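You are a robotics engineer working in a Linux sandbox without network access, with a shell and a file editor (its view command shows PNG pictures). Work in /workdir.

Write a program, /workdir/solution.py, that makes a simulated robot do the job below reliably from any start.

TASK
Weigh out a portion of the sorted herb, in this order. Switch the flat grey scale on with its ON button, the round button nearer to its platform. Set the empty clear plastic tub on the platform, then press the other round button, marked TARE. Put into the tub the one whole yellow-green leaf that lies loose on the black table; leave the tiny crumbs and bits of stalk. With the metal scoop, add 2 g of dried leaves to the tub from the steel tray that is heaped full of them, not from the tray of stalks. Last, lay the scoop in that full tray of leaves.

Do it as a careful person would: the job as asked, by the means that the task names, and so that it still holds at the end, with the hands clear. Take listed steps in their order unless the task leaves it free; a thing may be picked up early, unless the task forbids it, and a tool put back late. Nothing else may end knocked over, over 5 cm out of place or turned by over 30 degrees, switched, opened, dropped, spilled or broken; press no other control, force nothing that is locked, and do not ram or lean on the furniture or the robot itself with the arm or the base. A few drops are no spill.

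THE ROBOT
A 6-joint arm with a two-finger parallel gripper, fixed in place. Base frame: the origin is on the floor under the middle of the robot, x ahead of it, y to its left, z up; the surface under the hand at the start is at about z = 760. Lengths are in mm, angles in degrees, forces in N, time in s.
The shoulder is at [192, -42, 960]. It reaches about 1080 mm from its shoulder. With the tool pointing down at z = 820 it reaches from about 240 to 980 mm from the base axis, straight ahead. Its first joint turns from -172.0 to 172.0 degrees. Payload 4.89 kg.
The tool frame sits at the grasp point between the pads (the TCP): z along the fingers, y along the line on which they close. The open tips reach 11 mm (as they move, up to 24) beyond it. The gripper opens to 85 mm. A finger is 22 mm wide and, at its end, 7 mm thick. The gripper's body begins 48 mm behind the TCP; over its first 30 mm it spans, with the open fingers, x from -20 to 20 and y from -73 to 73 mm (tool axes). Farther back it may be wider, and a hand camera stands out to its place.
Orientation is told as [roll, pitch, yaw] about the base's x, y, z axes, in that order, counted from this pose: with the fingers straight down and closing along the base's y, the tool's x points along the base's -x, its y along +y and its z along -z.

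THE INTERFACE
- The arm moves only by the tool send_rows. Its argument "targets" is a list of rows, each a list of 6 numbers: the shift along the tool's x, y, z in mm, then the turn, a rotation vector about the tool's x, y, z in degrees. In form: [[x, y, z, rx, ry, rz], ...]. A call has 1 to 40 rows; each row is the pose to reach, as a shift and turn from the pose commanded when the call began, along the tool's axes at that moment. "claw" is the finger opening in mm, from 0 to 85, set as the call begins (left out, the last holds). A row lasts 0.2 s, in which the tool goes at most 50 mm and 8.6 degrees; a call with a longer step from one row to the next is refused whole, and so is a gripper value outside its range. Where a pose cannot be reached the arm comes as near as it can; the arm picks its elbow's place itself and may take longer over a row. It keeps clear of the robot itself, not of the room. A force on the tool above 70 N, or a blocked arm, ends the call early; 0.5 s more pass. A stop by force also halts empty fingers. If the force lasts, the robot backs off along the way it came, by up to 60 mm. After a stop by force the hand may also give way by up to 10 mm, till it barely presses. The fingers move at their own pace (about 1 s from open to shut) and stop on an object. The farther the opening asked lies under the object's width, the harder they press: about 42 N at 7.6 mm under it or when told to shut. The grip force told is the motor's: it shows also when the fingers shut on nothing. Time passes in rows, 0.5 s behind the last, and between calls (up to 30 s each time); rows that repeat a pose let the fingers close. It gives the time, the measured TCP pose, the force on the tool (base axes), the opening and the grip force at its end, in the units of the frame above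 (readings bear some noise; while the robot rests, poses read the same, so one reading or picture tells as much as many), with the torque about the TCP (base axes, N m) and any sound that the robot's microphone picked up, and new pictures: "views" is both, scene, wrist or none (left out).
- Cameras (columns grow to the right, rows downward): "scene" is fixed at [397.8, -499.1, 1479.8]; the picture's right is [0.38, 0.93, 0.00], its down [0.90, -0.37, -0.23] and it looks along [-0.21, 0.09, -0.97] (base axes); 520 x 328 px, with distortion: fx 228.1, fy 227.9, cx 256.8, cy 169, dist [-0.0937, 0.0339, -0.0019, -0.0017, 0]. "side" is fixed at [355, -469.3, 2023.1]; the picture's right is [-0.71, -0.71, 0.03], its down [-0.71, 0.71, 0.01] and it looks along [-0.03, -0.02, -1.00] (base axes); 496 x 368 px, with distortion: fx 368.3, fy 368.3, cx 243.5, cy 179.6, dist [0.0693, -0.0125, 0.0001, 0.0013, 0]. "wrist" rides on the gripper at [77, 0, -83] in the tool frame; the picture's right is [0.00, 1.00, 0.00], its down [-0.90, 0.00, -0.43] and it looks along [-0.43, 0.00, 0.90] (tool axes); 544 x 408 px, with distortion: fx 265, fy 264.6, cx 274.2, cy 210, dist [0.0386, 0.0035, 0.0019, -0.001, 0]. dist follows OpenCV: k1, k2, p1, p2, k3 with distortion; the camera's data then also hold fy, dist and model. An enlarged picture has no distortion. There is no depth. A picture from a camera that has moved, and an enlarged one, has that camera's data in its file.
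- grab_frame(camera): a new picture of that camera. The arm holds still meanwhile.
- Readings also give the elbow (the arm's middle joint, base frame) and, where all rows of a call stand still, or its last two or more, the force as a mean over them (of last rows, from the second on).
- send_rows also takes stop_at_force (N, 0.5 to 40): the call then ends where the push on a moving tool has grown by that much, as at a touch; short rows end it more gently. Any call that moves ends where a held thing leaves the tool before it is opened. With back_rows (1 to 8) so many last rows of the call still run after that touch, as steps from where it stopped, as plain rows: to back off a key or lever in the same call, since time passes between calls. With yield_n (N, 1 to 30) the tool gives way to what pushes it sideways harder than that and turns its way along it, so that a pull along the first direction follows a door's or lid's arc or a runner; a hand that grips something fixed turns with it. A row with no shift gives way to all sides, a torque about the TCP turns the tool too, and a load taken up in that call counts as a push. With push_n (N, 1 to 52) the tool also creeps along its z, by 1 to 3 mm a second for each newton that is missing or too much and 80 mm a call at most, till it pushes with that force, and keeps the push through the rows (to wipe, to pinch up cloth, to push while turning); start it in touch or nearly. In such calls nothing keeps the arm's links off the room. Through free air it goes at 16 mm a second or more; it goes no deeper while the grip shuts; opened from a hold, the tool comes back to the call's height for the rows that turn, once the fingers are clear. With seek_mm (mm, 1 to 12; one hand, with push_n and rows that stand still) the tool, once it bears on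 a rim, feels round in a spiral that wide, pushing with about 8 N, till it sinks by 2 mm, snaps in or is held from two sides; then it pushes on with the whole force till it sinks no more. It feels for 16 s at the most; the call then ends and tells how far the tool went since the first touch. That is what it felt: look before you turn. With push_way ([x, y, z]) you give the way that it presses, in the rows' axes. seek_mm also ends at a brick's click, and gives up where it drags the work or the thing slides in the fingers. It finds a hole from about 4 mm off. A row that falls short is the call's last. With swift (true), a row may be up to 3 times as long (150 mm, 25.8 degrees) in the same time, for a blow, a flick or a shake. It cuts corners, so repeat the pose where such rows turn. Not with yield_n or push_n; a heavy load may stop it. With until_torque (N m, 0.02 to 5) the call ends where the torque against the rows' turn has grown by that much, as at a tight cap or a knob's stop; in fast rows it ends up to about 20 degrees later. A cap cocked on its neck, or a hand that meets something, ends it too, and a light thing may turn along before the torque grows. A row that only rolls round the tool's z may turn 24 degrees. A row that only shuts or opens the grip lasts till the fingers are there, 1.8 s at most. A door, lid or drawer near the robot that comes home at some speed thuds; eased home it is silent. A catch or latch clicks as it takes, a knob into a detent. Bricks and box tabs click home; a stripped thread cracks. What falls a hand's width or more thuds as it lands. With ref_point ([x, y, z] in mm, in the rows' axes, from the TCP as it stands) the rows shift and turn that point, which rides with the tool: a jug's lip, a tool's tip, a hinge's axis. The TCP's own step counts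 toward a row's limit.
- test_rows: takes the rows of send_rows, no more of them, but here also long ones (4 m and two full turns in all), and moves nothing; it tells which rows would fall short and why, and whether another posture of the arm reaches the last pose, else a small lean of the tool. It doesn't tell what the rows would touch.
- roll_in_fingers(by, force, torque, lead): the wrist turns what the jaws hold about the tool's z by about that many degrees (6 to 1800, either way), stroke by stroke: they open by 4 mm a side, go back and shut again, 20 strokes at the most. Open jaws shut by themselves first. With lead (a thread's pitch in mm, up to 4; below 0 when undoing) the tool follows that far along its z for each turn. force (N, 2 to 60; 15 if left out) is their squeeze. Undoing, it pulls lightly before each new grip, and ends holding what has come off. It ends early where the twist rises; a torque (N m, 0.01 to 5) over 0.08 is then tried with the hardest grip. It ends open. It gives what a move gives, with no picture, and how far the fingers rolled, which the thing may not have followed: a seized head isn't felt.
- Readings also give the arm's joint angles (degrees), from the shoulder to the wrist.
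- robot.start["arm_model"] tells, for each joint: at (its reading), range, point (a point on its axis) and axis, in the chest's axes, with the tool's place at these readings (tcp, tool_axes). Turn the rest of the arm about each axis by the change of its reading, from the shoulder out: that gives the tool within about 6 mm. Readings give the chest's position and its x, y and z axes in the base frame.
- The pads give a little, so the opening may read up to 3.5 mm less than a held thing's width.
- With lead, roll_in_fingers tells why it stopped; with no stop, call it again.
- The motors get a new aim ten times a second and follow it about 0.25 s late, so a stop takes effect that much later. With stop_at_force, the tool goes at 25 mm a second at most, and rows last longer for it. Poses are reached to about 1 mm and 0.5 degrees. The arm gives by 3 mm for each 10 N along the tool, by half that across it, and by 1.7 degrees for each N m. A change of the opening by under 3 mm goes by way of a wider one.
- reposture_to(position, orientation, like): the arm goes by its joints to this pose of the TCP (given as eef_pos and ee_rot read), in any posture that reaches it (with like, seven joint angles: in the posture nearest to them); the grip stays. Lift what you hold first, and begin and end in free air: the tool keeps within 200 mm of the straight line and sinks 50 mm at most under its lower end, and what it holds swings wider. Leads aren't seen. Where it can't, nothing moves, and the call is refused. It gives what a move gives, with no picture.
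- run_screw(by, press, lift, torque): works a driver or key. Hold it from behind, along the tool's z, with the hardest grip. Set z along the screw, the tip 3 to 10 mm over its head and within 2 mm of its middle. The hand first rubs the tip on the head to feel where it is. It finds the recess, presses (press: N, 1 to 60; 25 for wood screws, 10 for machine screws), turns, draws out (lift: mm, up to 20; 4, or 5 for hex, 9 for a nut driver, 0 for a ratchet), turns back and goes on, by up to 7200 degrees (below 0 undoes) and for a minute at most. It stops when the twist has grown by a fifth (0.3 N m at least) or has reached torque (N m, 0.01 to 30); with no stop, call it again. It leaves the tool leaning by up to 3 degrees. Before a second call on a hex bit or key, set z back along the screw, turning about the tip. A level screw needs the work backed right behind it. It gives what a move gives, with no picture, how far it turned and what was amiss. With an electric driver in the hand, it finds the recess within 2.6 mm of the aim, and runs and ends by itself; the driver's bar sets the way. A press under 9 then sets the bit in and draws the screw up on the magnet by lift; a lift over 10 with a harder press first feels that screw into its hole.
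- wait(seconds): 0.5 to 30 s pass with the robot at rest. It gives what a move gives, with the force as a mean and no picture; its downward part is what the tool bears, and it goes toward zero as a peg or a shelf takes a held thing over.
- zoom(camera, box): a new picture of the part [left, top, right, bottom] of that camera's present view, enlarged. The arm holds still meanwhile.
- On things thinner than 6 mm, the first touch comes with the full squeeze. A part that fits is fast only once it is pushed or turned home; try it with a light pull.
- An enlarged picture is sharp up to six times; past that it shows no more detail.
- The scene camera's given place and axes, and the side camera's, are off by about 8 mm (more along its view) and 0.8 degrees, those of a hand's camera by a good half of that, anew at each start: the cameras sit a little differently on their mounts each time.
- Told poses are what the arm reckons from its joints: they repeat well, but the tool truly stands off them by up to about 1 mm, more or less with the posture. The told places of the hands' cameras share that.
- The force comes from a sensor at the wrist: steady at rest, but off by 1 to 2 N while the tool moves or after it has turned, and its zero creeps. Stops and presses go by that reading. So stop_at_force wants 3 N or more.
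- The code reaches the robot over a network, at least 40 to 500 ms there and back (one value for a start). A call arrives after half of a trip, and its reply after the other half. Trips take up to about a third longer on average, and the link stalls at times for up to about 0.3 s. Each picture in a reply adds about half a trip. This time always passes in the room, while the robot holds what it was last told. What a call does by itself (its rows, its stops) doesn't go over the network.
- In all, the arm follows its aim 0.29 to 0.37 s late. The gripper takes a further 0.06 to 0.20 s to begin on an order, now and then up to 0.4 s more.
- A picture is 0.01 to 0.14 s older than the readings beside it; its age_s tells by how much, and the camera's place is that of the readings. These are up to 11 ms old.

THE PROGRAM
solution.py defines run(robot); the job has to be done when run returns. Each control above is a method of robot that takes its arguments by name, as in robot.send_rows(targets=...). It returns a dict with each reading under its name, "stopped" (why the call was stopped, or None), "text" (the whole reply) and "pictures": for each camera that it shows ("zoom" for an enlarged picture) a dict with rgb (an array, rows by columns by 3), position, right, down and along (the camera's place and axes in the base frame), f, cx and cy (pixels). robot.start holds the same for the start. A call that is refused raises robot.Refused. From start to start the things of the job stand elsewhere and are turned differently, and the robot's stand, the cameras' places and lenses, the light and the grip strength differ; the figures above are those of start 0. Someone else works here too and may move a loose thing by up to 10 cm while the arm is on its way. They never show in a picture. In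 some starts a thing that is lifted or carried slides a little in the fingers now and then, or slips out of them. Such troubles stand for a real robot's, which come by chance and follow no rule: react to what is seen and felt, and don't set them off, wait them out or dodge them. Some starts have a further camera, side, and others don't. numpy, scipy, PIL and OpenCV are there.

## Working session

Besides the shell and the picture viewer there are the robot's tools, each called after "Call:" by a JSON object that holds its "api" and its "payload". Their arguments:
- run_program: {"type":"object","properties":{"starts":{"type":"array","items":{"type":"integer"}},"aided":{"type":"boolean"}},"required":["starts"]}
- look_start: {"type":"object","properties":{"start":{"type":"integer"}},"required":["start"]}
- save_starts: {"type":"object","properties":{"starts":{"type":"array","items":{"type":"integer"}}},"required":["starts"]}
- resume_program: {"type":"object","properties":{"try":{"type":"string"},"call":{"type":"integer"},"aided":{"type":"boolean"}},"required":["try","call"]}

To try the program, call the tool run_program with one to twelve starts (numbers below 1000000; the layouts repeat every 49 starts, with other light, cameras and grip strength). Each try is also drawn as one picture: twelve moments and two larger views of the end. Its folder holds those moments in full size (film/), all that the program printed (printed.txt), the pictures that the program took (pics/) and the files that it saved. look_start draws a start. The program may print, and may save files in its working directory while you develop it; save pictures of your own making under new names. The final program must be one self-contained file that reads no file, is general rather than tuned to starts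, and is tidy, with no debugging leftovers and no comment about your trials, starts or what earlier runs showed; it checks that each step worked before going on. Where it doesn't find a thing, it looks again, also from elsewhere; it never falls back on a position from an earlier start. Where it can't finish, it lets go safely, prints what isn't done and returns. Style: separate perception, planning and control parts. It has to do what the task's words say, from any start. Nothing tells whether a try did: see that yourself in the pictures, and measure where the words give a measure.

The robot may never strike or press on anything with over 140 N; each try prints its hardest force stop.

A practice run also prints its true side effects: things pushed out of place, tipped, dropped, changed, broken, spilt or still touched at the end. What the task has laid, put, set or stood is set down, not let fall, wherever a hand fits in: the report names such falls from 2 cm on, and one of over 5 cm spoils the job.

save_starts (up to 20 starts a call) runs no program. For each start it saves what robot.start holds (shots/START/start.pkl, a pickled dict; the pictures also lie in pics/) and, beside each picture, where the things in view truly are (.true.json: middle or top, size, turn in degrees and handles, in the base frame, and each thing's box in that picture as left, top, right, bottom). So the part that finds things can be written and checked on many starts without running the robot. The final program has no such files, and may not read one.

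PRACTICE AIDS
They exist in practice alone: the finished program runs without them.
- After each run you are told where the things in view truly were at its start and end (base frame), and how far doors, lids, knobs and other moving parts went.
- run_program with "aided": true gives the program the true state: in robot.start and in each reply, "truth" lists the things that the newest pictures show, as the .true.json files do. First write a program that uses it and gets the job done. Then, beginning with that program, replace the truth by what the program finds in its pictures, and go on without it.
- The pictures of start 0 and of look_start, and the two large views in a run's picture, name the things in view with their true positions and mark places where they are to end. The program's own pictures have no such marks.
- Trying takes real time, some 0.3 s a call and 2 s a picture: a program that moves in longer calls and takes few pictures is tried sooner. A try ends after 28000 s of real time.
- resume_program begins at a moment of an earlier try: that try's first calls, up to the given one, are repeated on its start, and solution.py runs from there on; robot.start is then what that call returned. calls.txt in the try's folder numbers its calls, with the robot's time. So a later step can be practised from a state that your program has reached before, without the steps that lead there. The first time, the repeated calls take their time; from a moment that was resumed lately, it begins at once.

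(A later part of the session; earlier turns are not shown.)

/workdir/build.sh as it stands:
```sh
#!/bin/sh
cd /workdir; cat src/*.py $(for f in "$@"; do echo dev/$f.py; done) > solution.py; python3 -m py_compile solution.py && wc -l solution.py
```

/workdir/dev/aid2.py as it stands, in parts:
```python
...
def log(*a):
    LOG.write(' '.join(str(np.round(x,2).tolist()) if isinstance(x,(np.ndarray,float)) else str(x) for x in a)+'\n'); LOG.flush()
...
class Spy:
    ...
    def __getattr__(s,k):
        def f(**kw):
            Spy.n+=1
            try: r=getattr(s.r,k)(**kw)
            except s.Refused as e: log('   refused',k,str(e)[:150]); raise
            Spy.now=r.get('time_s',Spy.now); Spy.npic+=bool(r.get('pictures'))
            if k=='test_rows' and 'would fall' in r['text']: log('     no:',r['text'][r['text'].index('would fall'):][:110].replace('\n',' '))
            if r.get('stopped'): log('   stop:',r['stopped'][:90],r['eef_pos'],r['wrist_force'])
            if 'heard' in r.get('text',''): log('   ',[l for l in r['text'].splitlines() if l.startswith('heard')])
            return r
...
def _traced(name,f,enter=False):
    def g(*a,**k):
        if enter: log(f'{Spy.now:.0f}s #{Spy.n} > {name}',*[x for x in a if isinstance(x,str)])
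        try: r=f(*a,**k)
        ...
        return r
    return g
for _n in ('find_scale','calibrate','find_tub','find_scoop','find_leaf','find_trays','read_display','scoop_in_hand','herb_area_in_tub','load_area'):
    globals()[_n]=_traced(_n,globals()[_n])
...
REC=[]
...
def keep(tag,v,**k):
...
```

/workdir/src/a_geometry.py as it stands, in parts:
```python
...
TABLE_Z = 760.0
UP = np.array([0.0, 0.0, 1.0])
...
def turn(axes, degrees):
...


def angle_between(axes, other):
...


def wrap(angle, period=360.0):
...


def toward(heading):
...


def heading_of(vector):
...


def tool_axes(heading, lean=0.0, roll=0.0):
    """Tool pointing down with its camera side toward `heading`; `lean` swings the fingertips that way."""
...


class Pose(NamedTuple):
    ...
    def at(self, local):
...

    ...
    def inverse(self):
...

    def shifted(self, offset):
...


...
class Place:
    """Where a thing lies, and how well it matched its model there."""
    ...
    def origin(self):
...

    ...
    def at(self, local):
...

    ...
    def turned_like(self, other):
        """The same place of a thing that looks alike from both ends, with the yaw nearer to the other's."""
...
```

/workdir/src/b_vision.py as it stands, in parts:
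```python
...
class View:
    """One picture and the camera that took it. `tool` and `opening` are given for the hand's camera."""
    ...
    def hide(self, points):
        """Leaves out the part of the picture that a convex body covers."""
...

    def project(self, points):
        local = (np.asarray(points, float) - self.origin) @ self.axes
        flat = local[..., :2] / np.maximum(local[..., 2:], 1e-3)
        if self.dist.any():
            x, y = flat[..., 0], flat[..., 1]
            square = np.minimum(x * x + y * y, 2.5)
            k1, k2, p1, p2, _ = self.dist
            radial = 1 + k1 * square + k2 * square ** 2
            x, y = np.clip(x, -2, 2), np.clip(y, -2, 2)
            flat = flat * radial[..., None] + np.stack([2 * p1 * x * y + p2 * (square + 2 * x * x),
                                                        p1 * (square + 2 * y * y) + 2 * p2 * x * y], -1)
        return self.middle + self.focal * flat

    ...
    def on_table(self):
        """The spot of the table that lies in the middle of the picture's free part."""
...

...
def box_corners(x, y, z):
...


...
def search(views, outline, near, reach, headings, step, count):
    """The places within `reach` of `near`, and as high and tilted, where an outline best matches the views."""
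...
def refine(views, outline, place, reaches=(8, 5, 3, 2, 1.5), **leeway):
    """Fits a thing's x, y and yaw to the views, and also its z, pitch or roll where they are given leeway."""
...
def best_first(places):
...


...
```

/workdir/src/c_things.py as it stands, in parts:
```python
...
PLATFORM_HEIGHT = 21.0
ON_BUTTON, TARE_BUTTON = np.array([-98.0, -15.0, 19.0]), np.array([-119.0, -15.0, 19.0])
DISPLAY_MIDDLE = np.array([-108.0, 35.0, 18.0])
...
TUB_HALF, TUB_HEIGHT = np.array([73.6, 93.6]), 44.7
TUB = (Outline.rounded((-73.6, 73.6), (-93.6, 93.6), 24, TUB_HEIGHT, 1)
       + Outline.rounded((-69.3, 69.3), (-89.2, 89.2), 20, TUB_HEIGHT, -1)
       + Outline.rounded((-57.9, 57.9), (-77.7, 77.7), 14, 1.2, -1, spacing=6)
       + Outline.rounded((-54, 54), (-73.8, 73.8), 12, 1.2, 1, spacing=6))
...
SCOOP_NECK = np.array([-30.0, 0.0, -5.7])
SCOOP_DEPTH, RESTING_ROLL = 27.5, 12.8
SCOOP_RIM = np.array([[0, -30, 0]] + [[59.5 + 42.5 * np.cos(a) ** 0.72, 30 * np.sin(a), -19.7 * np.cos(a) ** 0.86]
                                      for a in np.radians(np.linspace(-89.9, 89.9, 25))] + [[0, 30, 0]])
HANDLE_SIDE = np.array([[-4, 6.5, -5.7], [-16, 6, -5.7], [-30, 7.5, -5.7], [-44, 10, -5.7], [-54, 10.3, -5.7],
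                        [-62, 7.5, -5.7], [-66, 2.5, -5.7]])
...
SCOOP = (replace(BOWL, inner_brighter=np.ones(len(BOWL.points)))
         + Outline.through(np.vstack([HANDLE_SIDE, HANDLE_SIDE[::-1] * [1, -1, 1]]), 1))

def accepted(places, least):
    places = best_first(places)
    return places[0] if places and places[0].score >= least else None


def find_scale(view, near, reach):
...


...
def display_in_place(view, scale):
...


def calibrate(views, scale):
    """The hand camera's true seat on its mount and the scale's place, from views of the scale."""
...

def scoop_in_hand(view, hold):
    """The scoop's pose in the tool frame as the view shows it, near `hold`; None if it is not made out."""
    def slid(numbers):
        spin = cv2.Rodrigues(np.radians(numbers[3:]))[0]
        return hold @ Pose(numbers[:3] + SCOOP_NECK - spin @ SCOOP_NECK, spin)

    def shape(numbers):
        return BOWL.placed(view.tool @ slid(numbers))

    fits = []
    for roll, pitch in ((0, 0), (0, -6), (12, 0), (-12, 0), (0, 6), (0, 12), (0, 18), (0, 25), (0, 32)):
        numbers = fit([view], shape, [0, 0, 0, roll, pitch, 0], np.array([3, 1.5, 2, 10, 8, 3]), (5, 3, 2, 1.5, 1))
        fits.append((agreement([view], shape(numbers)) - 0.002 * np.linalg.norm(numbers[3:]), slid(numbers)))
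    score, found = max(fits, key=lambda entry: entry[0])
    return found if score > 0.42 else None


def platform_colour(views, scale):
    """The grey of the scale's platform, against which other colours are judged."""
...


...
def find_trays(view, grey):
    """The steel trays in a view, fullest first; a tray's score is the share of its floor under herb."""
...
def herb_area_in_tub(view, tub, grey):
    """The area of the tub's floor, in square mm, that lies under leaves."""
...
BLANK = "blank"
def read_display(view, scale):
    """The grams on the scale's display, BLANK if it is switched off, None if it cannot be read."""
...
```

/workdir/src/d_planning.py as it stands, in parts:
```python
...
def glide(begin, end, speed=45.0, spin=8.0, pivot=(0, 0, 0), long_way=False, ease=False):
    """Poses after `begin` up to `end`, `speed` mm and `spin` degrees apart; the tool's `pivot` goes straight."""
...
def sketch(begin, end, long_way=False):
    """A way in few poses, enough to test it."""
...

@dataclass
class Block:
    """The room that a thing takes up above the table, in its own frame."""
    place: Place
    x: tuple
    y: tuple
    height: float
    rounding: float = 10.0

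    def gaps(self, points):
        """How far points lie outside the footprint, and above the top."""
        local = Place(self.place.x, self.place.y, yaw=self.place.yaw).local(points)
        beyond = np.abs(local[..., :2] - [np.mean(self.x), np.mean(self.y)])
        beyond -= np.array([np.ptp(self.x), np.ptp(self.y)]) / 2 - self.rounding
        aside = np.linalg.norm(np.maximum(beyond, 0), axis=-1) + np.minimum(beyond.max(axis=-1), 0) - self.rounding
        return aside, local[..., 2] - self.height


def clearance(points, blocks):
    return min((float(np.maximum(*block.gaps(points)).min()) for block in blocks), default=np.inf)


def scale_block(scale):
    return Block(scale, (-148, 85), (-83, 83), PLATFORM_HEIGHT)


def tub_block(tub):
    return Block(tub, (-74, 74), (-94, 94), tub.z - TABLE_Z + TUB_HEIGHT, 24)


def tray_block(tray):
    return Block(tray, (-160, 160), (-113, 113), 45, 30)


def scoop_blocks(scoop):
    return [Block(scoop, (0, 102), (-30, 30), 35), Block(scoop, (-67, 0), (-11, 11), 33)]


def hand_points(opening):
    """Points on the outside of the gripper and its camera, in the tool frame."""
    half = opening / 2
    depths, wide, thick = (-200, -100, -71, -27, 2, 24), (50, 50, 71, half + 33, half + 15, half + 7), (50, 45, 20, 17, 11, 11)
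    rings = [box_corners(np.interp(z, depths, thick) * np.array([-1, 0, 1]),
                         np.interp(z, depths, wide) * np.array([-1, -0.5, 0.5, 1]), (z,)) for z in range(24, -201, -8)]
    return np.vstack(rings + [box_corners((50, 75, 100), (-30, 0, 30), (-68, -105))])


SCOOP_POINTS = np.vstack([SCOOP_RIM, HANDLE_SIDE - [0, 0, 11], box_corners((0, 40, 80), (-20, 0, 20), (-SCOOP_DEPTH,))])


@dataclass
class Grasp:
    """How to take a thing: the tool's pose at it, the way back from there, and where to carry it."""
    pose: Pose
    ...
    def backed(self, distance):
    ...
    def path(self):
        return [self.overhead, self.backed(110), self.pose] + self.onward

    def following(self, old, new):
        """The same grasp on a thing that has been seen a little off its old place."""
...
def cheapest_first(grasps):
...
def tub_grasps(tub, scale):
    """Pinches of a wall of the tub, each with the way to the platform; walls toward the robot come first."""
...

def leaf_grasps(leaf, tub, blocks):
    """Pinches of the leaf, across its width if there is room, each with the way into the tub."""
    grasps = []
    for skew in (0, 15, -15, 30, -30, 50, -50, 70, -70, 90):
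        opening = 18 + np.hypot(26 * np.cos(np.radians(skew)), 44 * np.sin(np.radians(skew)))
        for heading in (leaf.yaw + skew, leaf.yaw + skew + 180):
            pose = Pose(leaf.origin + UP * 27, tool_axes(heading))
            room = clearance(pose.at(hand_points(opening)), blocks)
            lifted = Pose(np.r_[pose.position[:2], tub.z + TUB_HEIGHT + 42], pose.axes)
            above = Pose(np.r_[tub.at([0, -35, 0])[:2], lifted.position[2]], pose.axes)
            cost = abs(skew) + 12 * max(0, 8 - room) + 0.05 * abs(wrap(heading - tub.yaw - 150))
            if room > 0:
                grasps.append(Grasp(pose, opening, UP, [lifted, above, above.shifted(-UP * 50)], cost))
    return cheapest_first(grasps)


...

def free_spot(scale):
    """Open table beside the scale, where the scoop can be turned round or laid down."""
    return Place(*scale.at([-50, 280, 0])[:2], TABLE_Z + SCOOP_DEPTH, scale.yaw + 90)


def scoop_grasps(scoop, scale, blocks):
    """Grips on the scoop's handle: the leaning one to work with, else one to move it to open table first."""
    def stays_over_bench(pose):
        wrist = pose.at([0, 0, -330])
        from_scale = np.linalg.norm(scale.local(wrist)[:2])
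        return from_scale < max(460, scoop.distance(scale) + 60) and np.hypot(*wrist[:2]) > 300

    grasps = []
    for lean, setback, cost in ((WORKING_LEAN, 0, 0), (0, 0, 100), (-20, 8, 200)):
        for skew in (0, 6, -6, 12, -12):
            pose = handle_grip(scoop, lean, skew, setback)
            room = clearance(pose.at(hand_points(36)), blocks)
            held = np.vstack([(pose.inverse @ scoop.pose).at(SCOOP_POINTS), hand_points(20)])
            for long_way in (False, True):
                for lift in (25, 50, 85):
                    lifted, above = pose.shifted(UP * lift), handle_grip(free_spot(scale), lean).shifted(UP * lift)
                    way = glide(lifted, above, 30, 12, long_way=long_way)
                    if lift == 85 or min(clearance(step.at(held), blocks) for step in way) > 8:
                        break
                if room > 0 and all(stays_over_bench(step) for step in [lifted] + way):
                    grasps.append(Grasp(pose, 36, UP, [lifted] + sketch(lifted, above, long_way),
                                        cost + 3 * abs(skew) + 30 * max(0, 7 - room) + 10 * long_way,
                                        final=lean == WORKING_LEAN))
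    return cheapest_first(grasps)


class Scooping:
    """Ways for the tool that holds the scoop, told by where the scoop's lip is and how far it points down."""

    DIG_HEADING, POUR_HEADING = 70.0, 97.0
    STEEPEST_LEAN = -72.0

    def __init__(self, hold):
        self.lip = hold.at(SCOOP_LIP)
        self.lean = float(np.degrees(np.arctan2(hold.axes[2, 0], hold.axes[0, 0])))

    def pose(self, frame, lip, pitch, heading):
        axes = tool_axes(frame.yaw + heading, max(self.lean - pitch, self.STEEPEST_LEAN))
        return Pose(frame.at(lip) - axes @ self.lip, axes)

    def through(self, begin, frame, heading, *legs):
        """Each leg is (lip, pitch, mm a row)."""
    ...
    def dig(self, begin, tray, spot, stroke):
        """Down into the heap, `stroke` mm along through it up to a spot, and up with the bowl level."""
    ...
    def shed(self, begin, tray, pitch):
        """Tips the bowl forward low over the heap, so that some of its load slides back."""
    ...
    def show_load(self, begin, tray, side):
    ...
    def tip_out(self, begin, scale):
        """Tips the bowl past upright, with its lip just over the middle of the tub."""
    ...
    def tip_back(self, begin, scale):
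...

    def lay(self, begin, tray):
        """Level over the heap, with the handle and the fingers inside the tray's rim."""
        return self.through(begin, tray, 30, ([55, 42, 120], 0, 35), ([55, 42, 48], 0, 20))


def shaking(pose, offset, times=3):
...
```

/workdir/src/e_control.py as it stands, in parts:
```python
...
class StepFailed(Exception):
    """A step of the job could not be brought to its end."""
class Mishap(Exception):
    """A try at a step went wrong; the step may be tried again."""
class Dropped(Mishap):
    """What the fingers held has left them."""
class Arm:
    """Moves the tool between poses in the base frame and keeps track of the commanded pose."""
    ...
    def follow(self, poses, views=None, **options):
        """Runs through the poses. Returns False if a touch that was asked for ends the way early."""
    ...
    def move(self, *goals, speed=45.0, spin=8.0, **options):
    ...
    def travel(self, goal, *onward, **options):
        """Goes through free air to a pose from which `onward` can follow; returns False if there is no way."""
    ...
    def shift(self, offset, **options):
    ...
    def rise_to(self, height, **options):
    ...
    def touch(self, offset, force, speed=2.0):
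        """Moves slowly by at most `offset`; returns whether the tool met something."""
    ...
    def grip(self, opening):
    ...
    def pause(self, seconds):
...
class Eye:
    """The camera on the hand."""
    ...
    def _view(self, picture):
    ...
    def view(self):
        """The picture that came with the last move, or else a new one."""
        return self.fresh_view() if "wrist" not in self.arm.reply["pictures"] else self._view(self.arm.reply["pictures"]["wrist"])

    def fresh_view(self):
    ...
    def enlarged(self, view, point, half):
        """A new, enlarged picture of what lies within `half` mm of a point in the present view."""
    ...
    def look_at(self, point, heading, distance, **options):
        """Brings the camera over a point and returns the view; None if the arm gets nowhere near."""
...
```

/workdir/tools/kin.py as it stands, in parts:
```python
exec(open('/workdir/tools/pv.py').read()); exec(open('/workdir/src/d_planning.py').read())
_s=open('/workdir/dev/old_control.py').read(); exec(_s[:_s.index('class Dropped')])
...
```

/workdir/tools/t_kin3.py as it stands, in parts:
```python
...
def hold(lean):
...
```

View /workdir/view/a.png

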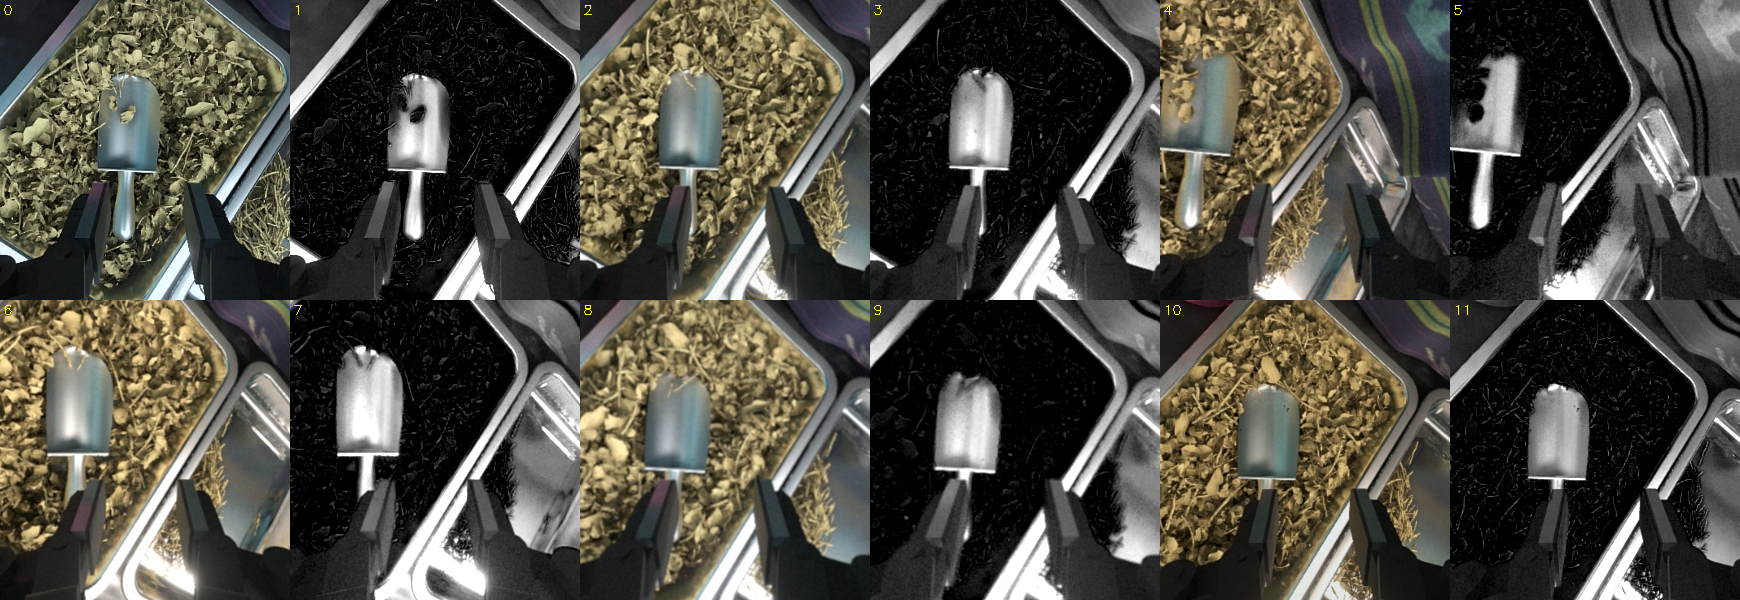

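```bash
cd /workdir && python3 - <<'EOF'
def sub(f,a,b,n=1):
    s=open(f).read(); assert a in s,(f,a); open(f,'w').write(s.replace(a,b,n))
def between(f,a,b,new):
    s=open(f).read(); i=s.index(a); j=s.index(b,i) if b else len(s); open(f,'w').write(s[:i]+new+s[j:])

f='src/b_vision.py'
sub(f,'''    def project(self, points):''','''    def dim_plants(self, grey):
        """Makes leaves look as dark as the table, so that steel stands out against them."""
        red, green, blue = np.moveaxis(cv2.medianBlur(self.rgb, 3) / np.float32(grey), -1, 0)
        steel = (blue - 2 * (np.minimum(red, green) - blue).clip(0)).clip(0) * np.float32(grey[2])
        self.shade = cv2.GaussianBlur(np.log(steel + 40), (0, 0), 0.6 * self.blur)
        return self

    def project(self, points):''')
f='src/c_things.py'
sub(f,'''def scoop_in_hand(''','''def find_fallen_scoop(views, near, reach):
    """The scoop in any pose, also on other things or upside down, from views taken from several sides."""
    rough = [place for height in (25, 45, 70) for place in
             search(views[:1], SCOOP, Place(near.x, near.y, TABLE_Z + height), reach, range(0, 360, 6), 3, 3)]
    return accepted([refine(views, SCOOP, replace(place, roll=roll), (12, 8, 5, 3, 2, 1.5), z=12, pitch=12, roll=15)
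                     for place in rough for roll in (0, 180)], 0.42)


def scoop_in_hand(''')
sub(f,"for roll, pitch in ((0, 0), (0, -6), (12, 0), (-12, 0), (0, 6), (0, 12), (0, 18), (0, 25), (0, 32)):","for roll, pitch in ((0, 0), (0, -6), (12, 0), (-12, 0), (0, 6), (0, 12), (0, 18), (0, 25), (0, 32)):")

f='src/d_planning.py'
between(f,'@dataclass\nclass Block','def scoop_blocks','''@dataclass
class Block:
    """The room that a thing takes up above the table, in its own frame; with a wall it is open inside."""
    place: Place
    x: tuple
    y: tuple
    height: float
    rounding: float = 10.0
    wall: float = np.inf

    def beside(self, points):
        """How far points lie outside the footprint."""
        local = Place(self.place.x, self.place.y, yaw=self.place.yaw).local(points)
        beyond = np.abs(local[..., :2] - [np.mean(self.x), np.mean(self.y)])
        beyond -= np.array([np.ptp(self.x), np.ptp(self.y)]) / 2 - self.rounding
        return np.linalg.norm(np.maximum(beyond, 0), axis=-1) + np.minimum(beyond.max(axis=-1), 0) - self.rounding

    def gaps(self, points):
        beside = self.beside(points)
        return np.maximum.reduce([beside, -beside - self.wall, points[..., 2] - TABLE_Z - self.height])


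def clearance(points, blocks):
    return min((float(block.gaps(points).min()) for block in blocks), default=np.inf)


def scale_block(scale):
    return Block(scale, (-148, 85), (-83, 83), PLATFORM_HEIGHT)


def tub_block(tub):
    return Block(tub, (-74, 74), (-94, 94), tub.z - TABLE_Z + TUB_HEIGHT, 24, wall=12)


def tray_block(tray):
    return Block(tray, (-160, 160), (-113, 113), 45, 30, wall=17)


''')
between(f,'def hand_points','@dataclass\nclass Grasp','''def hand_points(opening):
    """Points on the outside of the gripper and its camera, in the tool frame."""
    half = opening / 2
    depths, thick = (-200, -100, -71, -27, 2, 24), (50, 45, 20, 17, 11, 11)
    wide = (50, 50, 71, half + 33, half + 15, half + 7)
    rings = [box_corners(np.interp(z, depths, thick) * np.linspace(-1, 1, 3),
                         np.interp(z, depths, wide) * np.linspace(-1, 1, 9), (z,)) for z in range(24, -201, -8)]
    return np.vstack(rings + [box_corners((50, 75, 100), (-30, 0, 30), (-68, -105))])


SCOOP_POINTS = np.vstack([SCOOP_RIM, HANDLE_SIDE - [0, 0, 11],
                          box_corners(range(0, 81, 10), (-20, 0, 20), (-SCOOP_DEPTH,))])


''')
sub(f,'''        return [self.overhead, self.backed(110), self.pose] + self.onward
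''','''        """The whole way, with a turn to either side that keeps it off the ends of the wrist's range."""
        turned = [Pose(self.pose.position, turn("z", angle) @ self.pose.axes) for angle in (-7, 7)]
        return [self.overhead, self.backed(110)] + turned + self.onward
''')
between(f,'def leaf_grasps','class Scooping','''def free_spot(scale):
    """Open table beside the scale, where the scoop can be turned round or laid down."""
    return Place(*scale.at([-50, 280, 0])[:2], TABLE_Z + SCOOP_DEPTH, scale.yaw + 90)


def way_into_the_open(pose, hand, scale, blocks):
    """The short slide just over the table that takes the hand farthest from other things."""
    def merit(slide):
        blocked = min(clearance(pose.shifted(slide * part).at(hand), blocks) for part in (0.3, 0.6, 1)) < 0
        spot = pose.position + slide
        room = min(block.beside(spot) for block in blocks)
        return min(room, 80) - 0.1 * np.linalg.norm(spot - free_spot(scale).origin) - 1000 * blocked

    lifted = pose.shifted(UP * 3)
    return [lifted, lifted.shifted(max((toward(heading) * 60 for heading in range(0, 360, 30)), key=merit))]


def leaf_grasps(leaf, tub, scale, blocks):
    """Pinches across the leaf's width, with the way into the tub; else pinches that draw it into the open."""
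    grasps = []
    for skew in (0, 12, -12, 30, -30, 50, -50, 70, -70, 90):
        opening = 16 + np.hypot(LEAF_WIDTH * np.cos(np.radians(skew)), LEAF_LENGTH * np.sin(np.radians(skew)))
        for heading in (leaf.yaw + skew, leaf.yaw + skew + 180):
            pose, hand = Pose(leaf.origin + UP * 27, tool_axes(heading)), hand_points(opening)
            room, final = clearance(pose.at(hand), blocks), abs(skew) < 20
            if room <= 0:
                continue
            lifted = Pose(np.r_[pose.position[:2], tub.z + TUB_HEIGHT + 33], pose.axes)
            above = Pose(np.r_[tub.at([0, -20, 0])[:2], lifted.position[2]], pose.axes)
            onward = ([lifted, above, above.shifted(-UP * 42)] if final
                      else way_into_the_open(pose, hand, scale, blocks))
            cost = abs(skew) + 12 * max(0, 7 - room) + 0.05 * abs(wrap(heading - tub.yaw - 150)) + 40 * (not final)
            grasps.append(Grasp(pose, opening, UP, onward, cost, final))
    return cheapest_first(grasps)


WORKING_LEAN = 40.0
SEATING_PUSH = 10.0
HANDLE_OPENING = 34.0


def handle_grip(scoop, lean, skew=0.0, tilt=0.0):
    """The tool's pose on the scoop's handle, a seating push short of the back plate and off the table."""
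    behind = 1 + SEATING_PUSH + 23.5 * abs(np.sin(np.radians(lean))) + 11 * np.cos(np.radians(lean))
    frame = turn("ZYX", [scoop.yaw + skew, scoop.pitch, tilt])
    pose = Pose(scoop.at([-behind, 0, SCOOP_NECK[2]]) + 6 * frame[:, 2], frame @ tool_axes(0, lean))
    too_low = TABLE_Z + 2 - pose.at(hand_points(HANDLE_OPENING))[:, 2].min()
    return pose.shifted(frame[:, 2] * max(too_low, 0) / frame[2, 2])


def scoop_grasps(scoop, scale, blocks):
    """Grips on the scoop's handle: the leaning one to work with, else one to move it to open table first."""
    def stays_over_bench(pose):
        wrist = pose.at([0, 0, -300])
        from_scale = np.linalg.norm(scale.local(wrist)[:2])
        return from_scale < max(460, scoop.distance(scale) + 60) and np.hypot(*wrist[:2]) > 300

    solids = [replace(block, wall=np.inf) for block in blocks]
    askew = abs(wrap(scoop.roll)) > 25
    grasps = []
    for lean, tilt, cost in ((WORKING_LEAN, 0, 0), (0, 0, 100), (0, 20, 150), (0, -20, 150), (-20, 0, 200)):
        for skew in (0, 6, -6, 12, -12):
            pose = handle_grip(scoop, lean, skew, tilt)
            room = clearance(pose.at(hand_points(HANDLE_OPENING)), blocks)
            if room <= 0 or (askew and lean):
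                continue
            parked = free_spot(scale).pose @ replace(scoop, roll=0).pose.inverse @ pose
            held = np.vstack([(pose.inverse @ scoop.pose).at(SCOOP_POINTS), hand_points(20)])
            for long_way in (False, True):
                for lift in (25, 50, 85):
                    lifted, above = pose.shifted(UP * lift), parked.shifted(UP * lift)
                    way = glide(lifted, above, 30, 12, long_way=long_way)
                    if lift == 85 or min(clearance(step.at(held), solids) for step in way) > 8:
                        break
                if all(stays_over_bench(step) for step in [lifted] + way):
                    grasps.append(Grasp(pose, HANDLE_OPENING, UP, [lifted] + sketch(lifted, above, long_way),
                                        cost + 3 * abs(skew) + 30 * max(0, 7 - room) + 10 * long_way,
                                        final=lean == WORKING_LEAN))
    return cheapest_first(grasps)


''')
sub(f,"    STEEPEST_LEAN = -72.0\n","    LEAN_RANGE = (-72.0, 50.0)\n")
sub(f,"max(self.lean - pitch, self.STEEPEST_LEAN)","np.clip(self.lean - pitch, *self.LEAN_RANGE)")
sub(f,'''    def lay(self''','''    def park(self, begin, scale):
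        """Up and level where the scoop is, then over to the free spot and down to just above the table."""
        here = scale.local(begin.at(self.lip))
        height = max(here[2], 125) if np.linalg.norm(here[:2] - [-50, 380]) > 60 else here[2]
        rising = glide(begin, begin.shifted(UP * (height - here[2])), 20)
        return rising + self.through(rising[-1], scale, 90, (np.r_[here[:2], height], 0, 20),
                                     ([-50, 380, height], 0, 25), ([-50, 380, 24], 0, 15))

    def lay(self''')
open(f,'a').write('''

class Portion:
    """Tells how much may still be added. Loads are known by the area that they cover on the scoop.

    The display rounds to whole grams and shows anything under two as zero, so it hides how near the goal is.
    """

    GRAMS = 2
    LEAST_AREA_PER_GRAM = 1250.0
    SMALL_LOAD = 500.0

    def __init__(self):
        self.most_in_tub = 0.15

    def add(self, load):
        self.most_in_tub += load / self.LEAST_AREA_PER_GRAM

    def note(self, shown):
        self.most_in_tub = min(self.most_in_tub, max(shown, 1) + 0.5)
        self.most_in_tub = max(self.most_in_tub, shown - 0.5)

    @property
    def largest_load(self):
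        return (self.GRAMS + 0.35 - self.most_in_tub) * self.LEAST_AREA_PER_GRAM

    @property
    def has_room(self):
        return self.largest_load > self.SMALL_LOAD
''')
sub('src/c_things.py','''

def accepted(''','''
LEAF_LENGTH, LEAF_WIDTH = 44.0, 26.0


def accepted(''')
f='src/e_control.py'
sub(f,'''        return self.fresh_view() if "wrist" not in self.arm.reply["pictures"] else self._view(self.arm.reply["pictures"]["wrist"])
''','''        picture = self.arm.reply["pictures"].get("wrist")
        return self._view(picture) if picture else self.fresh_view()
''')
EOF
cat > src/f_job.py <<'EOF'


# ======================================================================================================
# The job
# ======================================================================================================

TRIES = 6
MOST_LOADS = 12
BENCH = ([-90, -250, 0], [-90, 90, 0], [-90, 380, 0], [-90, -450, 0], [60, 200, 0])
DIG_SPOTS = ([-60, 10], [-10, 10], [-105, 10], [-35, 45], [-85, 45])


class Bench:
    """What is known of the things on the table, and the looks that keep it up to date."""

    def __init__(self, eye):
        self.eye = eye
        self.scale = self.tub = self.leaf = self.scoop = self.grey = None
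        self.trays = []

    @property
    def tray(self):
        return self.trays[0]

    def blocks(self):
        tub = [tub_block(self.tub)] if self.tub else []
        return [scale_block(self.scale)] + [tray_block(tray) for tray in self.trays] + tub

    def taken(self, point):
        return any(block.beside(point) < 0 for block in self.blocks())

    def survey(self, start):
        self.eye.arm.rise_to(TABLE_Z + 360)
        if not any(self.study_scale(guess) for guess in self.scale_guesses(start)):
            raise StepFailed("the scale was not found")
        self.seek_trays()

    def scale_guesses(self, start):
        """Places at which the scale may be: from the fixed cameras, then from looking round with the hand."""
        views = [View(picture) for name, picture in start["pictures"].items() if name != "wrist"]
        ahead = heading_of(self.eye.arm.pose.position)
        guesses = [find_scale(view, view.on_table(), 750) for view in views + [self.eye.view()]]
        yield from best_first(guess for guess in guesses if guess)
        for swerve in (0, -30, 30, -60, 55):
            view = self.eye.look_at(toward(ahead + swerve) * 520 + UP * TABLE_Z, ahead + swerve + 180, 480)
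            guess = view and find_scale(view, view.on_table(), 500)
            if guess:
                yield guess

    def study_scale(self, scale):
        """Looks at the scale from three sides, which also shows how the hand's camera sits on its mount."""
        views = []
        for heading, distance in ((180, 450), (270, 320), (180, 320), (90, 320), (90, 230)):
            view = self.eye.look_at(scale.at([-31, 0, 0]), scale.yaw + heading, distance)
            found = view and find_scale(view, scale, 130)
            if found:
                views, scale = views + [view] if found.distance(scale) < 30 else [view], found
            elif not views:
                return False
        mount, scale = calibrate(views, scale)
        if len(views) < 3 or scale.score < 0.5:
            return False
        self.eye.mount, self.scale, self.grey = mount, scale, platform_colour(views, scale)
        return True

    def seek_trays(self):
        for spot, heading in (([170, 200, 0], 180), ([170, 300, 0], 150), ([170, 0, 0], 180), ([0, 0, 0], 180)):
            view = self.eye.look_at(self.scale.at(spot), self.scale.yaw + heading, 470)
            trays = find_trays(view, self.grey) if view else []
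            if trays and trays[0].score > 0.7:
                self.trays = [tray.turned_like(self.scale) for tray in trays]
                return
        raise StepFailed("the tray of leaves was not found")

    def sweep(self):
        for heading in (180, 130, 230):
            for spot in BENCH:
                view = self.eye.look_at(self.scale.at(spot), self.scale.yaw + heading, 480, claw=85)
                if view:
                    yield view

    def seek(self, name, find, last):
        """Finds a thing from close above: where it was last seen, else anywhere on the bench."""
        def confirmed(place):
            for heading in (180, 130):
                view = self.eye.look_at(np.r_[place.origin[:2], TABLE_Z], self.scale.yaw + heading, 320, claw=85)
                found = view and find(view, place, 170)
                if found:
                    return found
            return None

        place = last and confirmed(last)
        if place:
            return place
        for view in self.sweep():
            place = find(view, view.on_table(), 350)
            place = place and confirmed(place)
            if place:
                return place
        raise StepFailed(f"the {name} was not found")

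    def find_leaf(self, view, near, reach):
        leaf = find_leaf(view, near, reach, self.grey)
        return None if leaf is None or self.taken(leaf.origin) else leaf

    def find_scoop(self, view, near, reach):
        return find_scoop(view, near, reach, self.taken)

    def seek_fallen_scoop(self, near):
        """Looks from three sides for the scoop near a spot, however it lies there."""
        spot = np.r_[near.origin[:2], TABLE_Z + 30]
        views = [self.eye.look_at(spot + toward(self.scale.yaw + side) * 45, self.scale.yaw + heading, 330, claw=85)
                 for heading, side in ((180, 180), (120, 60), (120, 300))]
        views = [view.dim_plants(self.grey) for view in views if view]
        return find_fallen_scoop(views, near, 170) if views else None

    def follow_fallen_scoop(self, view, near, _):
        return accepted([refine([view.dim_plants(self.grey)], SCOOP, near, (5, 3, 2, 1.5))], 0.4)

    def check_scale(self, view):
        if not display_in_place(view, self.scale):
            self.scale = self.seek("scale", find_scale, self.scale)
            raise Mishap("the scale was not where it had been")

    def tub_is_on_platform(self):
        offset = self.scale.local(self.tub.origin)
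        return (np.abs(offset[:2]).max() < 10 and abs(offset[2] - PLATFORM_HEIGHT) < 6
                and abs(wrap(self.tub.yaw - self.scale.yaw, 180)) < 7)

    def area_in_tub(self):
        view = self.eye.look_at(self.tub.origin, self.scale.yaw + 90, 280, claw=85)
        if view is None:
            raise StepFailed("the tub is out of reach")
        return herb_area_in_tub(self.eye.enlarged(view, self.tub.origin, 110), self.tub, self.grey)

    def reading_in(self, view):
        return read_display(self.eye.enlarged(view, self.scale.at(DISPLAY_MIDDLE), 62), self.scale)

    def reading(self, view=None):
        """What the display shows, in the given view if that can be, else from right above it."""
        for heading in (None, 90, 140, 200):
            if heading:
                view = self.eye.look_at(self.scale.at(DISPLAY_MIDDLE), self.scale.yaw + heading, 300)
                if view and not display_in_place(view, self.scale):
                    self.scale = find_scale(view, self.scale, 130) or self.scale
            shown = self.reading_in(view) if view else None
            if shown is not None:
                return shown
        raise StepFailed("the display could not be read")


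class Job:
    """The steps of the job. Each ends only when it has been seen to hold."""

    def __init__(self, robot):
        self.start = robot.start
        self.arm = Arm(robot)
        self.eye = Eye(self.arm)
        self.bench = Bench(self.eye)
        self.portion = Portion()
        self.carrying = False
        self.hold = self.scoop_fell_near = None
        self.digs = 0

    @property
    def steps(self):
        return (("finding the scale and the trays", self.survey),
                ("switching the scale on", self.switch_on),
                ("setting the tub on the platform", self.place_tub),
                ("taring", self.tare),
                ("putting the whole leaf into the tub", self.add_leaf),
                ("adding 2 g of dried leaves", self.add_herb),
                ("laying the scoop in the tray", self.lay_scoop),
                ("checking the portion at the end", self.check_portion))

    # ---- handling --------------------------------------------------------------------------------------

    def attempt(self, action):
        """Repeats an action until it reports that it has been done."""
        reason = "it did not hold"
        for _ in range(TRIES):
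            try:
                if action():
                    return
            except Mishap as mishap:
                reason = str(mishap)
                self.let_go()
        raise StepFailed(reason)

    def let_go(self):
        """Sets down what the hand may hold and takes the hand up and clear."""
        scoop = self.hold and self.arm.pose @ self.hold
        try:
            if self.carrying and self.arm.width > 3:
                if self.hold:
                    self.arm.follow(self.scooping.park(self.arm.pose, self.bench.scale))
                self.arm.touch(UP * (TABLE_Z - self.arm.pose.position[2]), 3)
        except Mishap:
            pass
        if scoop and self.arm.width > 12:
            self.bench.scoop = free_spot(self.bench.scale)
        elif scoop:
            self.scoop_fell_near = Place(*scoop.origin) if False else Place(*scoop.at([30, 0, 0]))
        self.release(max(self.arm.width + 14, 30))
        self.arm.rise_to(TABLE_Z + 150, speed=20)

    def take_hold(self, opening, least, most, name):
        width = self.arm.grip(opening)
        if not least < width < most:
            raise Mishap(f"the fingers did not get a good hold of the {name}")
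        self.carrying = True

    def release(self, opening):
        self.carrying, self.hold = False, None
        self.arm.grip(min(opening, 85))

    def close_in(self, name, find, place, plan, seek):
        """Brings the open fingers round a thing, watching it all the way. Returns the grasp and its place."""
        unseen = 0
        for _ in range(2 * TRIES):
            self.arm.rise_to(TABLE_Z + 120, speed=25)
            grasp = next((grasp for grasp in plan(place) if self.arm.travel(*grasp.path, claw=grasp.opening)), None)
            if grasp is None:
                raise StepFailed(f"there is no way to grip the {name}")
            for distance, leeway in ((110, 8), (45, 4), (0, 4)):
                guard = {} if distance > 100 else dict(speed=10, stop_at_force=5)
                arrived = self.arm.move(grasp.backed(distance), views="wrist", **guard)
                seen = find(self.eye.view(), place, 130)
                if seen is None and unseen >= 2 and arrived:
                    continue
                if seen is None or not arrived or seen.distance(place) > leeway or abs(wrap(seen.yaw - place.yaw)) > 8:
                    break
                grasp, place = grasp.following(place, seen), seen
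            else:
                return grasp, place
            self.arm.move(grasp.backed(110), speed=20)
            seen = seek(seen or place)
            unseen, place = (unseen + 1 if seen.distance(place) < 4 else 0), seen
        raise Mishap(f"the fingers did not get round the {name}")

    def approach(self, name, find, place, plan):
        return self.close_in(name, find, place, plan, lambda last: self.bench.seek(name, find, last))

    def press(self, button):
        """Presses a button of the scale with shut fingers; returns the view from above it afterwards."""
        def over(height):
            return Pose(self.bench.scale.at(button) + UP * (24 + height), tool_axes(self.bench.scale.yaw + 90))

        self.arm.rise_to(TABLE_Z + 120)
        if not self.arm.travel(over(100), claw=0, views="wrist"):
            raise StepFailed("the button is out of reach")
        self.bench.check_scale(self.eye.view())
        self.arm.move(over(12), speed=25, views="wrist")
        self.bench.check_scale(self.eye.view())
        self.arm.touch(-UP * 19, 6)
        self.arm.move(over(100), speed=25, views="wrist")
        return self.eye.view()

    # ---- the scale, the tub and the leaf ---------------------------------------------------------------

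    def survey(self):
        self.bench.survey(self.start)

    def switch_on(self):
        def once():
            if self.bench.reading() != BLANK:
                return True
            view = self.press(ON_BUTTON)
            self.arm.pause(1.0)
            return self.bench.reading(view) != BLANK

        self.attempt(once)

    def place_tub(self):
        bench = self.bench

        def once():
            bench.tub = bench.seek("tub", find_tub, bench.tub)
            if bench.tub_is_on_platform():
                bench.tub = bench.tub.turned_like(bench.scale)
                return True
            grasp, bench.tub = self.approach("tub", find_tub, bench.tub, lambda tub: tub_grasps(tub, bench.scale))
            self.take_hold(0, 2, 14, "tub")
            self.arm.move(grasp.onward[0], speed=15)
            self.arm.move(*grasp.onward[1:-1], speed=25, spin=6)
            bench.tub = Place(bench.scale.x, bench.scale.y, yaw=bench.scale.yaw)
            self.arm.touch(-UP * 28, 3)
            self.release(30)
            self.arm.shift(-self.arm.pose.axes[:, 2] * 70, speed=15)
            return False

        self.attempt(once)

    def tare(self):
        def once():
            view = self.press(TARE_BUTTON)
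            for _ in range(3):
                self.arm.pause(1.0)
                if self.bench.reading(view) == 0:
                    return True
                view = self.eye.view()
            return False

        if self.bench.reading() in (BLANK, 0):
            raise StepFailed("the scale does not show the tub's weight")
        self.attempt(once)

    def add_leaf(self):
        bench = self.bench

        def plan(leaf):
            return leaf_grasps(leaf, bench.tub, bench.scale, bench.blocks() + scoop_blocks(bench.scoop))

        def once():
            if bench.leaf and bench.area_in_tub() > 300:
                return True
            grasp = None
            while not (grasp and grasp.final):
                bench.leaf = bench.seek("leaf", bench.find_leaf, bench.leaf)
                grasp, bench.leaf = self.approach("leaf", bench.find_leaf, bench.leaf, plan)
                self.arm.touch(-UP * 8, 4)
                self.arm.shift(UP * 3)
                if not grasp.final:
                    self.take_hold(20, 21, 50, "leaf")
                    self.arm.move(*grasp.onward, speed=10)
                    self.let_go()
                    return False
            self.take_hold(20, LEAF_WIDTH - 1.3, LEAF_WIDTH + 2, "leaf")
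            self.arm.move(*grasp.onward, speed=20)
            self.arm.touch(-UP * 8, 3)
            self.release(self.arm.width + 14)
            self.arm.shift(UP * 70, speed=20)
            return False

        bench.scoop = bench.seek("scoop", bench.find_scoop, bench.scoop)
        self.attempt(once)

    # ---- the scoop -------------------------------------------------------------------------------------

    @property
    def scooping(self):
        return Scooping(self.hold)

    def seek_scoop(self, last):
        fallen = self.scoop_fell_near and self.bench.seek_fallen_scoop(self.scoop_fell_near)
        self.scoop_fell_near = fallen and Place(*fallen.at([30, 0, 0]))
        return fallen or self.bench.seek("scoop", self.bench.find_scoop, last)

    def take_scoop(self):
        """Takes the scoop in the working grip and leaves it over the free spot."""
        bench = self.bench

        def find(view, near, reach):
            return (bench.follow_fallen_scoop if self.scoop_fell_near else bench.find_scoop)(view, near, reach)

        def plan(scoop):
            return scoop_grasps(scoop, bench.scale, bench.blocks())

        def once():
            grasp, scoop = self.close_in("scoop", find, self.seek_scoop(bench.scoop), plan, self.seek_scoop)
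            bench.scoop, self.scoop_fell_near = scoop, self.scoop_fell_near and scoop
            self.arm.grip(24)
            self.arm.shift(scoop.pose.axes[:, 0] * SEATING_PUSH, speed=2)
            self.take_hold(0, 14, 24, "scoop")
            self.hold, self.scoop_fell_near = self.arm.pose.inverse @ scoop.pose, None
            self.arm.move(grasp.onward[0], speed=12)
            self.arm.move(*grasp.onward[1:], speed=25, spin=7, views="wrist")
            if grasp.final and self.watch_scoop():
                return True
            self.let_go()
            return False

        if self.hold is None:
            self.attempt(once)

    def watch_scoop(self):
        """Follows how the scoop sits in the fingers. Returns whether it still sits well."""
        if self.arm.width < 12:
            raise Dropped("the scoop slipped out of the fingers")
        seen = scoop_in_hand(self.eye.view(), self.hold)
        self.hold = seen or self.hold
        return bool(seen) and sits_well(seen)

    def measure_load(self):
        views = []
        for side in (-1, 1):
            self.arm.follow(self.scooping.show_load(self.arm.pose, self.bench.tray, side), views="wrist")
            views.append(self.eye.view())
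        self.watch_scoop()
        return load_area(views, self.hold, self.bench.grey)

    def load_scoop(self, most):
        """Digs up leaves and lets some slide back until they cover at most `most`; returns what they cover."""
        tray = self.bench.tray
        stroke = np.interp(most, (500, 1100, 2700), (4, 10, 30))
        for _ in range(TRIES):
            self.digs += 1
            self.arm.follow(self.scooping.dig(self.arm.pose, tray, DIG_SPOTS[(self.digs - 1) % len(DIG_SPOTS)], stroke))
            self.arm.follow(shaking(self.arm.pose, toward(heading_of(self.arm.pose.axes[:, 0])) * 15), swift=True)
            load = self.measure_load()
            for pitch in (50, 62, 74, 85, 85):
                if load > most:
                    self.arm.follow(self.scooping.shed(self.arm.pose, tray, pitch))
                    self.arm.follow(shaking(self.arm.pose, toward(tray.yaw + 95) * 12), swift=True)
                    load = self.measure_load()
            if min(250, most / 3) < load <= most:
                return load
            stroke += 8
        raise Mishap("the scoop took up no fitting load")

    def hover(self, speed):
        """Holds the scoop over the tub and sees that all is in place. Returns whether the scoop sits well."""
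        bench = self.bench
        self.arm.follow(self.scooping.hover(self.arm.pose, bench.scale, speed), views="wrist")
        well = self.watch_scoop()
        view = self.eye.view()
        view.hide((view.tool @ self.hold).at(SCOOP_POINTS))
        if refine([view], TUB, bench.tub, (4, 3, 2, 1.5), x=3, y=3, yaw=2).score < 0.45:
            raise Mishap("the tub was not where it had been")
        return well

    def pour(self, load):
        """Carries the load to the tub and tips it in. Returns what the display then shows, if it can be read."""
        scale = self.bench.scale
        self.hover(35)
        self.portion.add(load)
        self.arm.follow(self.scooping.tip_out(self.arm.pose, scale))
        self.arm.follow(shaking(self.arm.pose, toward(scale.yaw + Scooping.POUR_HEADING) * 10), swift=True)
        self.arm.follow(self.scooping.tip_back(self.arm.pose, scale))
        well = self.hover(25)
        shown = self.bench.reading_in(self.eye.view())
        if not well:
            self.let_go()
        return shown

    def weigh(self):
        """Reads the display with a free hand, after seeing to it that the tub stands alone on the platform."""
        if self.scoop_fell_near:
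            self.take_scoop()
        if self.hold:
            self.let_go()
        self.place_tub()
        return self.bench.reading()

    def add_herb(self):
        def once():
            shown = 0 if self.digs == 0 and not self.scoop_fell_near else None
            for _ in range(MOST_LOADS):
                shown = self.weigh() if shown is None else shown
                if shown == BLANK or shown > Portion.GRAMS:
                    raise StepFailed(f"the display shows {shown}")
                self.portion.note(shown)
                if shown == Portion.GRAMS and not self.portion.has_room:
                    return True
                self.take_scoop()
                shown = self.pour(self.load_scoop(self.portion.largest_load))
            return False

        self.attempt(once)

    def lay_scoop(self):
        tray = self.bench.tray

        def once():
            self.take_scoop()
            self.arm.follow(self.scooping.lay(self.arm.pose, tray))
            self.arm.touch(-UP * 32, 4, speed=4)
            self.scoop_fell_near = Place(*(self.arm.pose @ self.hold).at([30, 0, 0]))
            self.release(HANDLE_OPENING)
            self.arm.shift(UP * 110, speed=15)
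            scoop = self.bench.scoop = self.seek_scoop(None)
            return tray_block(tray).beside(scoop.at(SCOOP_POINTS)).max() < 0

        self.attempt(once)

    def check_portion(self):
        self.bench.tub = self.bench.seek("tub", find_tub, self.bench.tub)
        shown = self.bench.reading()
        if not self.bench.tub_is_on_platform() or shown != Portion.GRAMS:
            raise StepFailed(f"the display shows {shown} g" if shown != Portion.GRAMS else "the tub has shifted")
EOF
cat > src/g_run.py <<'EOF'


def run(robot):
    job = Job(robot)
    for number, (_, step) in enumerate(job.steps):
        try:
            step()
        except (StepFailed, Mishap, robot.Refused) as trouble:
            print(f"Stopped: {trouble}. Not done: {'; '.join(name for name, _ in job.steps[number:])}.")
            try:
                job.let_go()
            except (Mishap, robot.Refused) as further:
                print(f"The hand could not be taken clear: {further}.")
            return
    print("Done: the leaf and 2 g of dried leaves are in the tub, and the scoop lies in the tray.")
EOF
python3 - <<'EOF'
def sub(f,a,b,n=1):
    s=open(f).read(); assert a in s,(f,a); open(f,'w').write(s.replace(a,b,n))
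f='/workdir/src/f_job.py'
sub(f,"Place(*scoop.origin) if False else ","")
sub(f,'''            grasp = None
            while not (grasp and grasp.final):
                bench.leaf = bench.seek("leaf", bench.find_leaf, bench.leaf)
                grasp, bench.leaf = self.approach("leaf", bench.find_leaf, bench.leaf, plan)
                self.arm.touch(-UP * 8, 4)
                self.arm.shift(UP * 3)
                if not grasp.final:
                    self.take_hold(20, 21, 50, "leaf")
                    self.arm.move(*grasp.onward, speed=10)
                    self.let_go()
                    return False
''','''            bench.leaf = bench.seek("leaf", bench.find_leaf, bench.leaf)
            grasp, bench.leaf = self.approach("leaf", bench.find_leaf, bench.leaf, plan)
            self.arm.touch(-UP * 8, 4)
            self.arm.shift(UP * 3)
            if not grasp.final:
                self.take_hold(20, 21, 50, "leaf")
                self.arm.move(*grasp.onward, speed=10)
                self.let_go()
                return False
''')
sub('/workdir/src/d_planning.py','''class Scooping:''','''def sits_well(hold):
    """Whether the scoop is near enough to the working grip."""
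    ideal = turn("y", -WORKING_LEAN) @ turn("x", 180)
    return angle_between(hold.axes, ideal) < 32 and abs(Scooping(hold).lean - WORKING_LEAN) < 14


class Scooping:''')
EOF
python3 - <<'EOF'
s=open('/workdir/dev/aid2.py').read()
a=s.index("for _n in ('find_scale'"); b=s.index("REC=[]")
s=s[:a]+'''for _n in ('calibrate','find_tub','find_scoop','find_fallen_scoop','find_leaf','find_trays','read_display','scoop_in_hand','herb_area_in_tub','load_area'):
    globals()[_n]=_traced(_n,globals()[_n])
for _c,_ns in ((Job,'survey switch_on place_tub tare add_leaf add_herb lay_scoop check_portion let_go close_in press load_scoop pour weigh take_back turn_scoop_over'),(Bench,'seek seek_trays check_scale follow_fallen_scoop')):
    for _n in _ns.split():
        if hasattr(_c,_n): setattr(_c,_n,_traced(_n,getattr(_c,_n),_n not in ('check_scale','follow_fallen_scoop')))
Arm.grip=_traced('grip',Arm.grip)
_mi=Mishap.__init__
def _m(s,*a): _mi(s,*a); log('MISHAP',*a)
Mishap.__init__=_m
'''+s[b:]
s=s.replace("if k=='test_rows' and 'would fall' in r['text']: log(","if k=='send_rows' and 'out of reach' in r['text']: log('   REACH',r['text'][max(0,r['text'].index('out of reach')-60):][:200].replace('\\n',' '),r['joint angles'])\n            if k=='test_rows' and 'would fall' in r['text']: log(")
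open('/workdir/dev/aid2.py','w').write(s)
EOF
cat > dev/r3.py <<'EOF'
_run=run; JOB=[]; SUM=[]
_ji=Job.__init__
def _j(s,r): _ji(s,r); JOB.append(s)
Job.__init__=_j
_la=load_area
def load_area(vs,h,g):
    a=_la(vs,h,g); n=len(REC)
    for i,v in enumerate(vs): keep(f'load{n}_{i}',v,hold=h,grey=g,load=a,tray=JOB[0].bench.tray)
    SUM.append(round(a)); return a
_ri=Bench.reading_in
def _r(s,v):
    g=_ri(s,v)
    if JOB[0].hold:
        keep(f'hover{len(REC)}',v,hold=JOB[0].hold,tub=s.tub,scale=s.scale,shown=g); SUM.append(f'={g}')
    return g
Bench.reading_in=_r
_ff=find_fallen_scoop
def find_fallen_scoop(vs,near,reach):
    p=_ff(vs,near,reach); n=len(REC)
    for i,v in enumerate(vs): keep(f'fallen{n}_{i}',v,near=near,found=p,grey=JOB[0].bench.grey)
    return p
def run(robot):
    _run(Spy(robot)); b=JOB[0].bench
    try: SUM.append(f'area {b.area_in_tub()-638:.0f}')
    except Exception: pass
    print(*SUM)
EOF
./build.sh aid2 r3; python3 - <<'EOF'
exec(open('/workdir/tools/kin.py').read())
sco=Place(0,0,760+27.5); h=handle_grip(sco,40).inverse@sco.pose; print(h.axes,angle_between(h.axes,turn("y", -WORKING_LEAN) @ turn("x", 180)),sits_well(h), handle_grip(sco,40).position)
EOF
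```

```text
1666 solution.py
[[ 0.8 -0.   0.6]
 [-0.  -1.   0. ]
 [ 0.6 -0.  -0.8]] 0.0 True [-34.5   0.  787.8]
```

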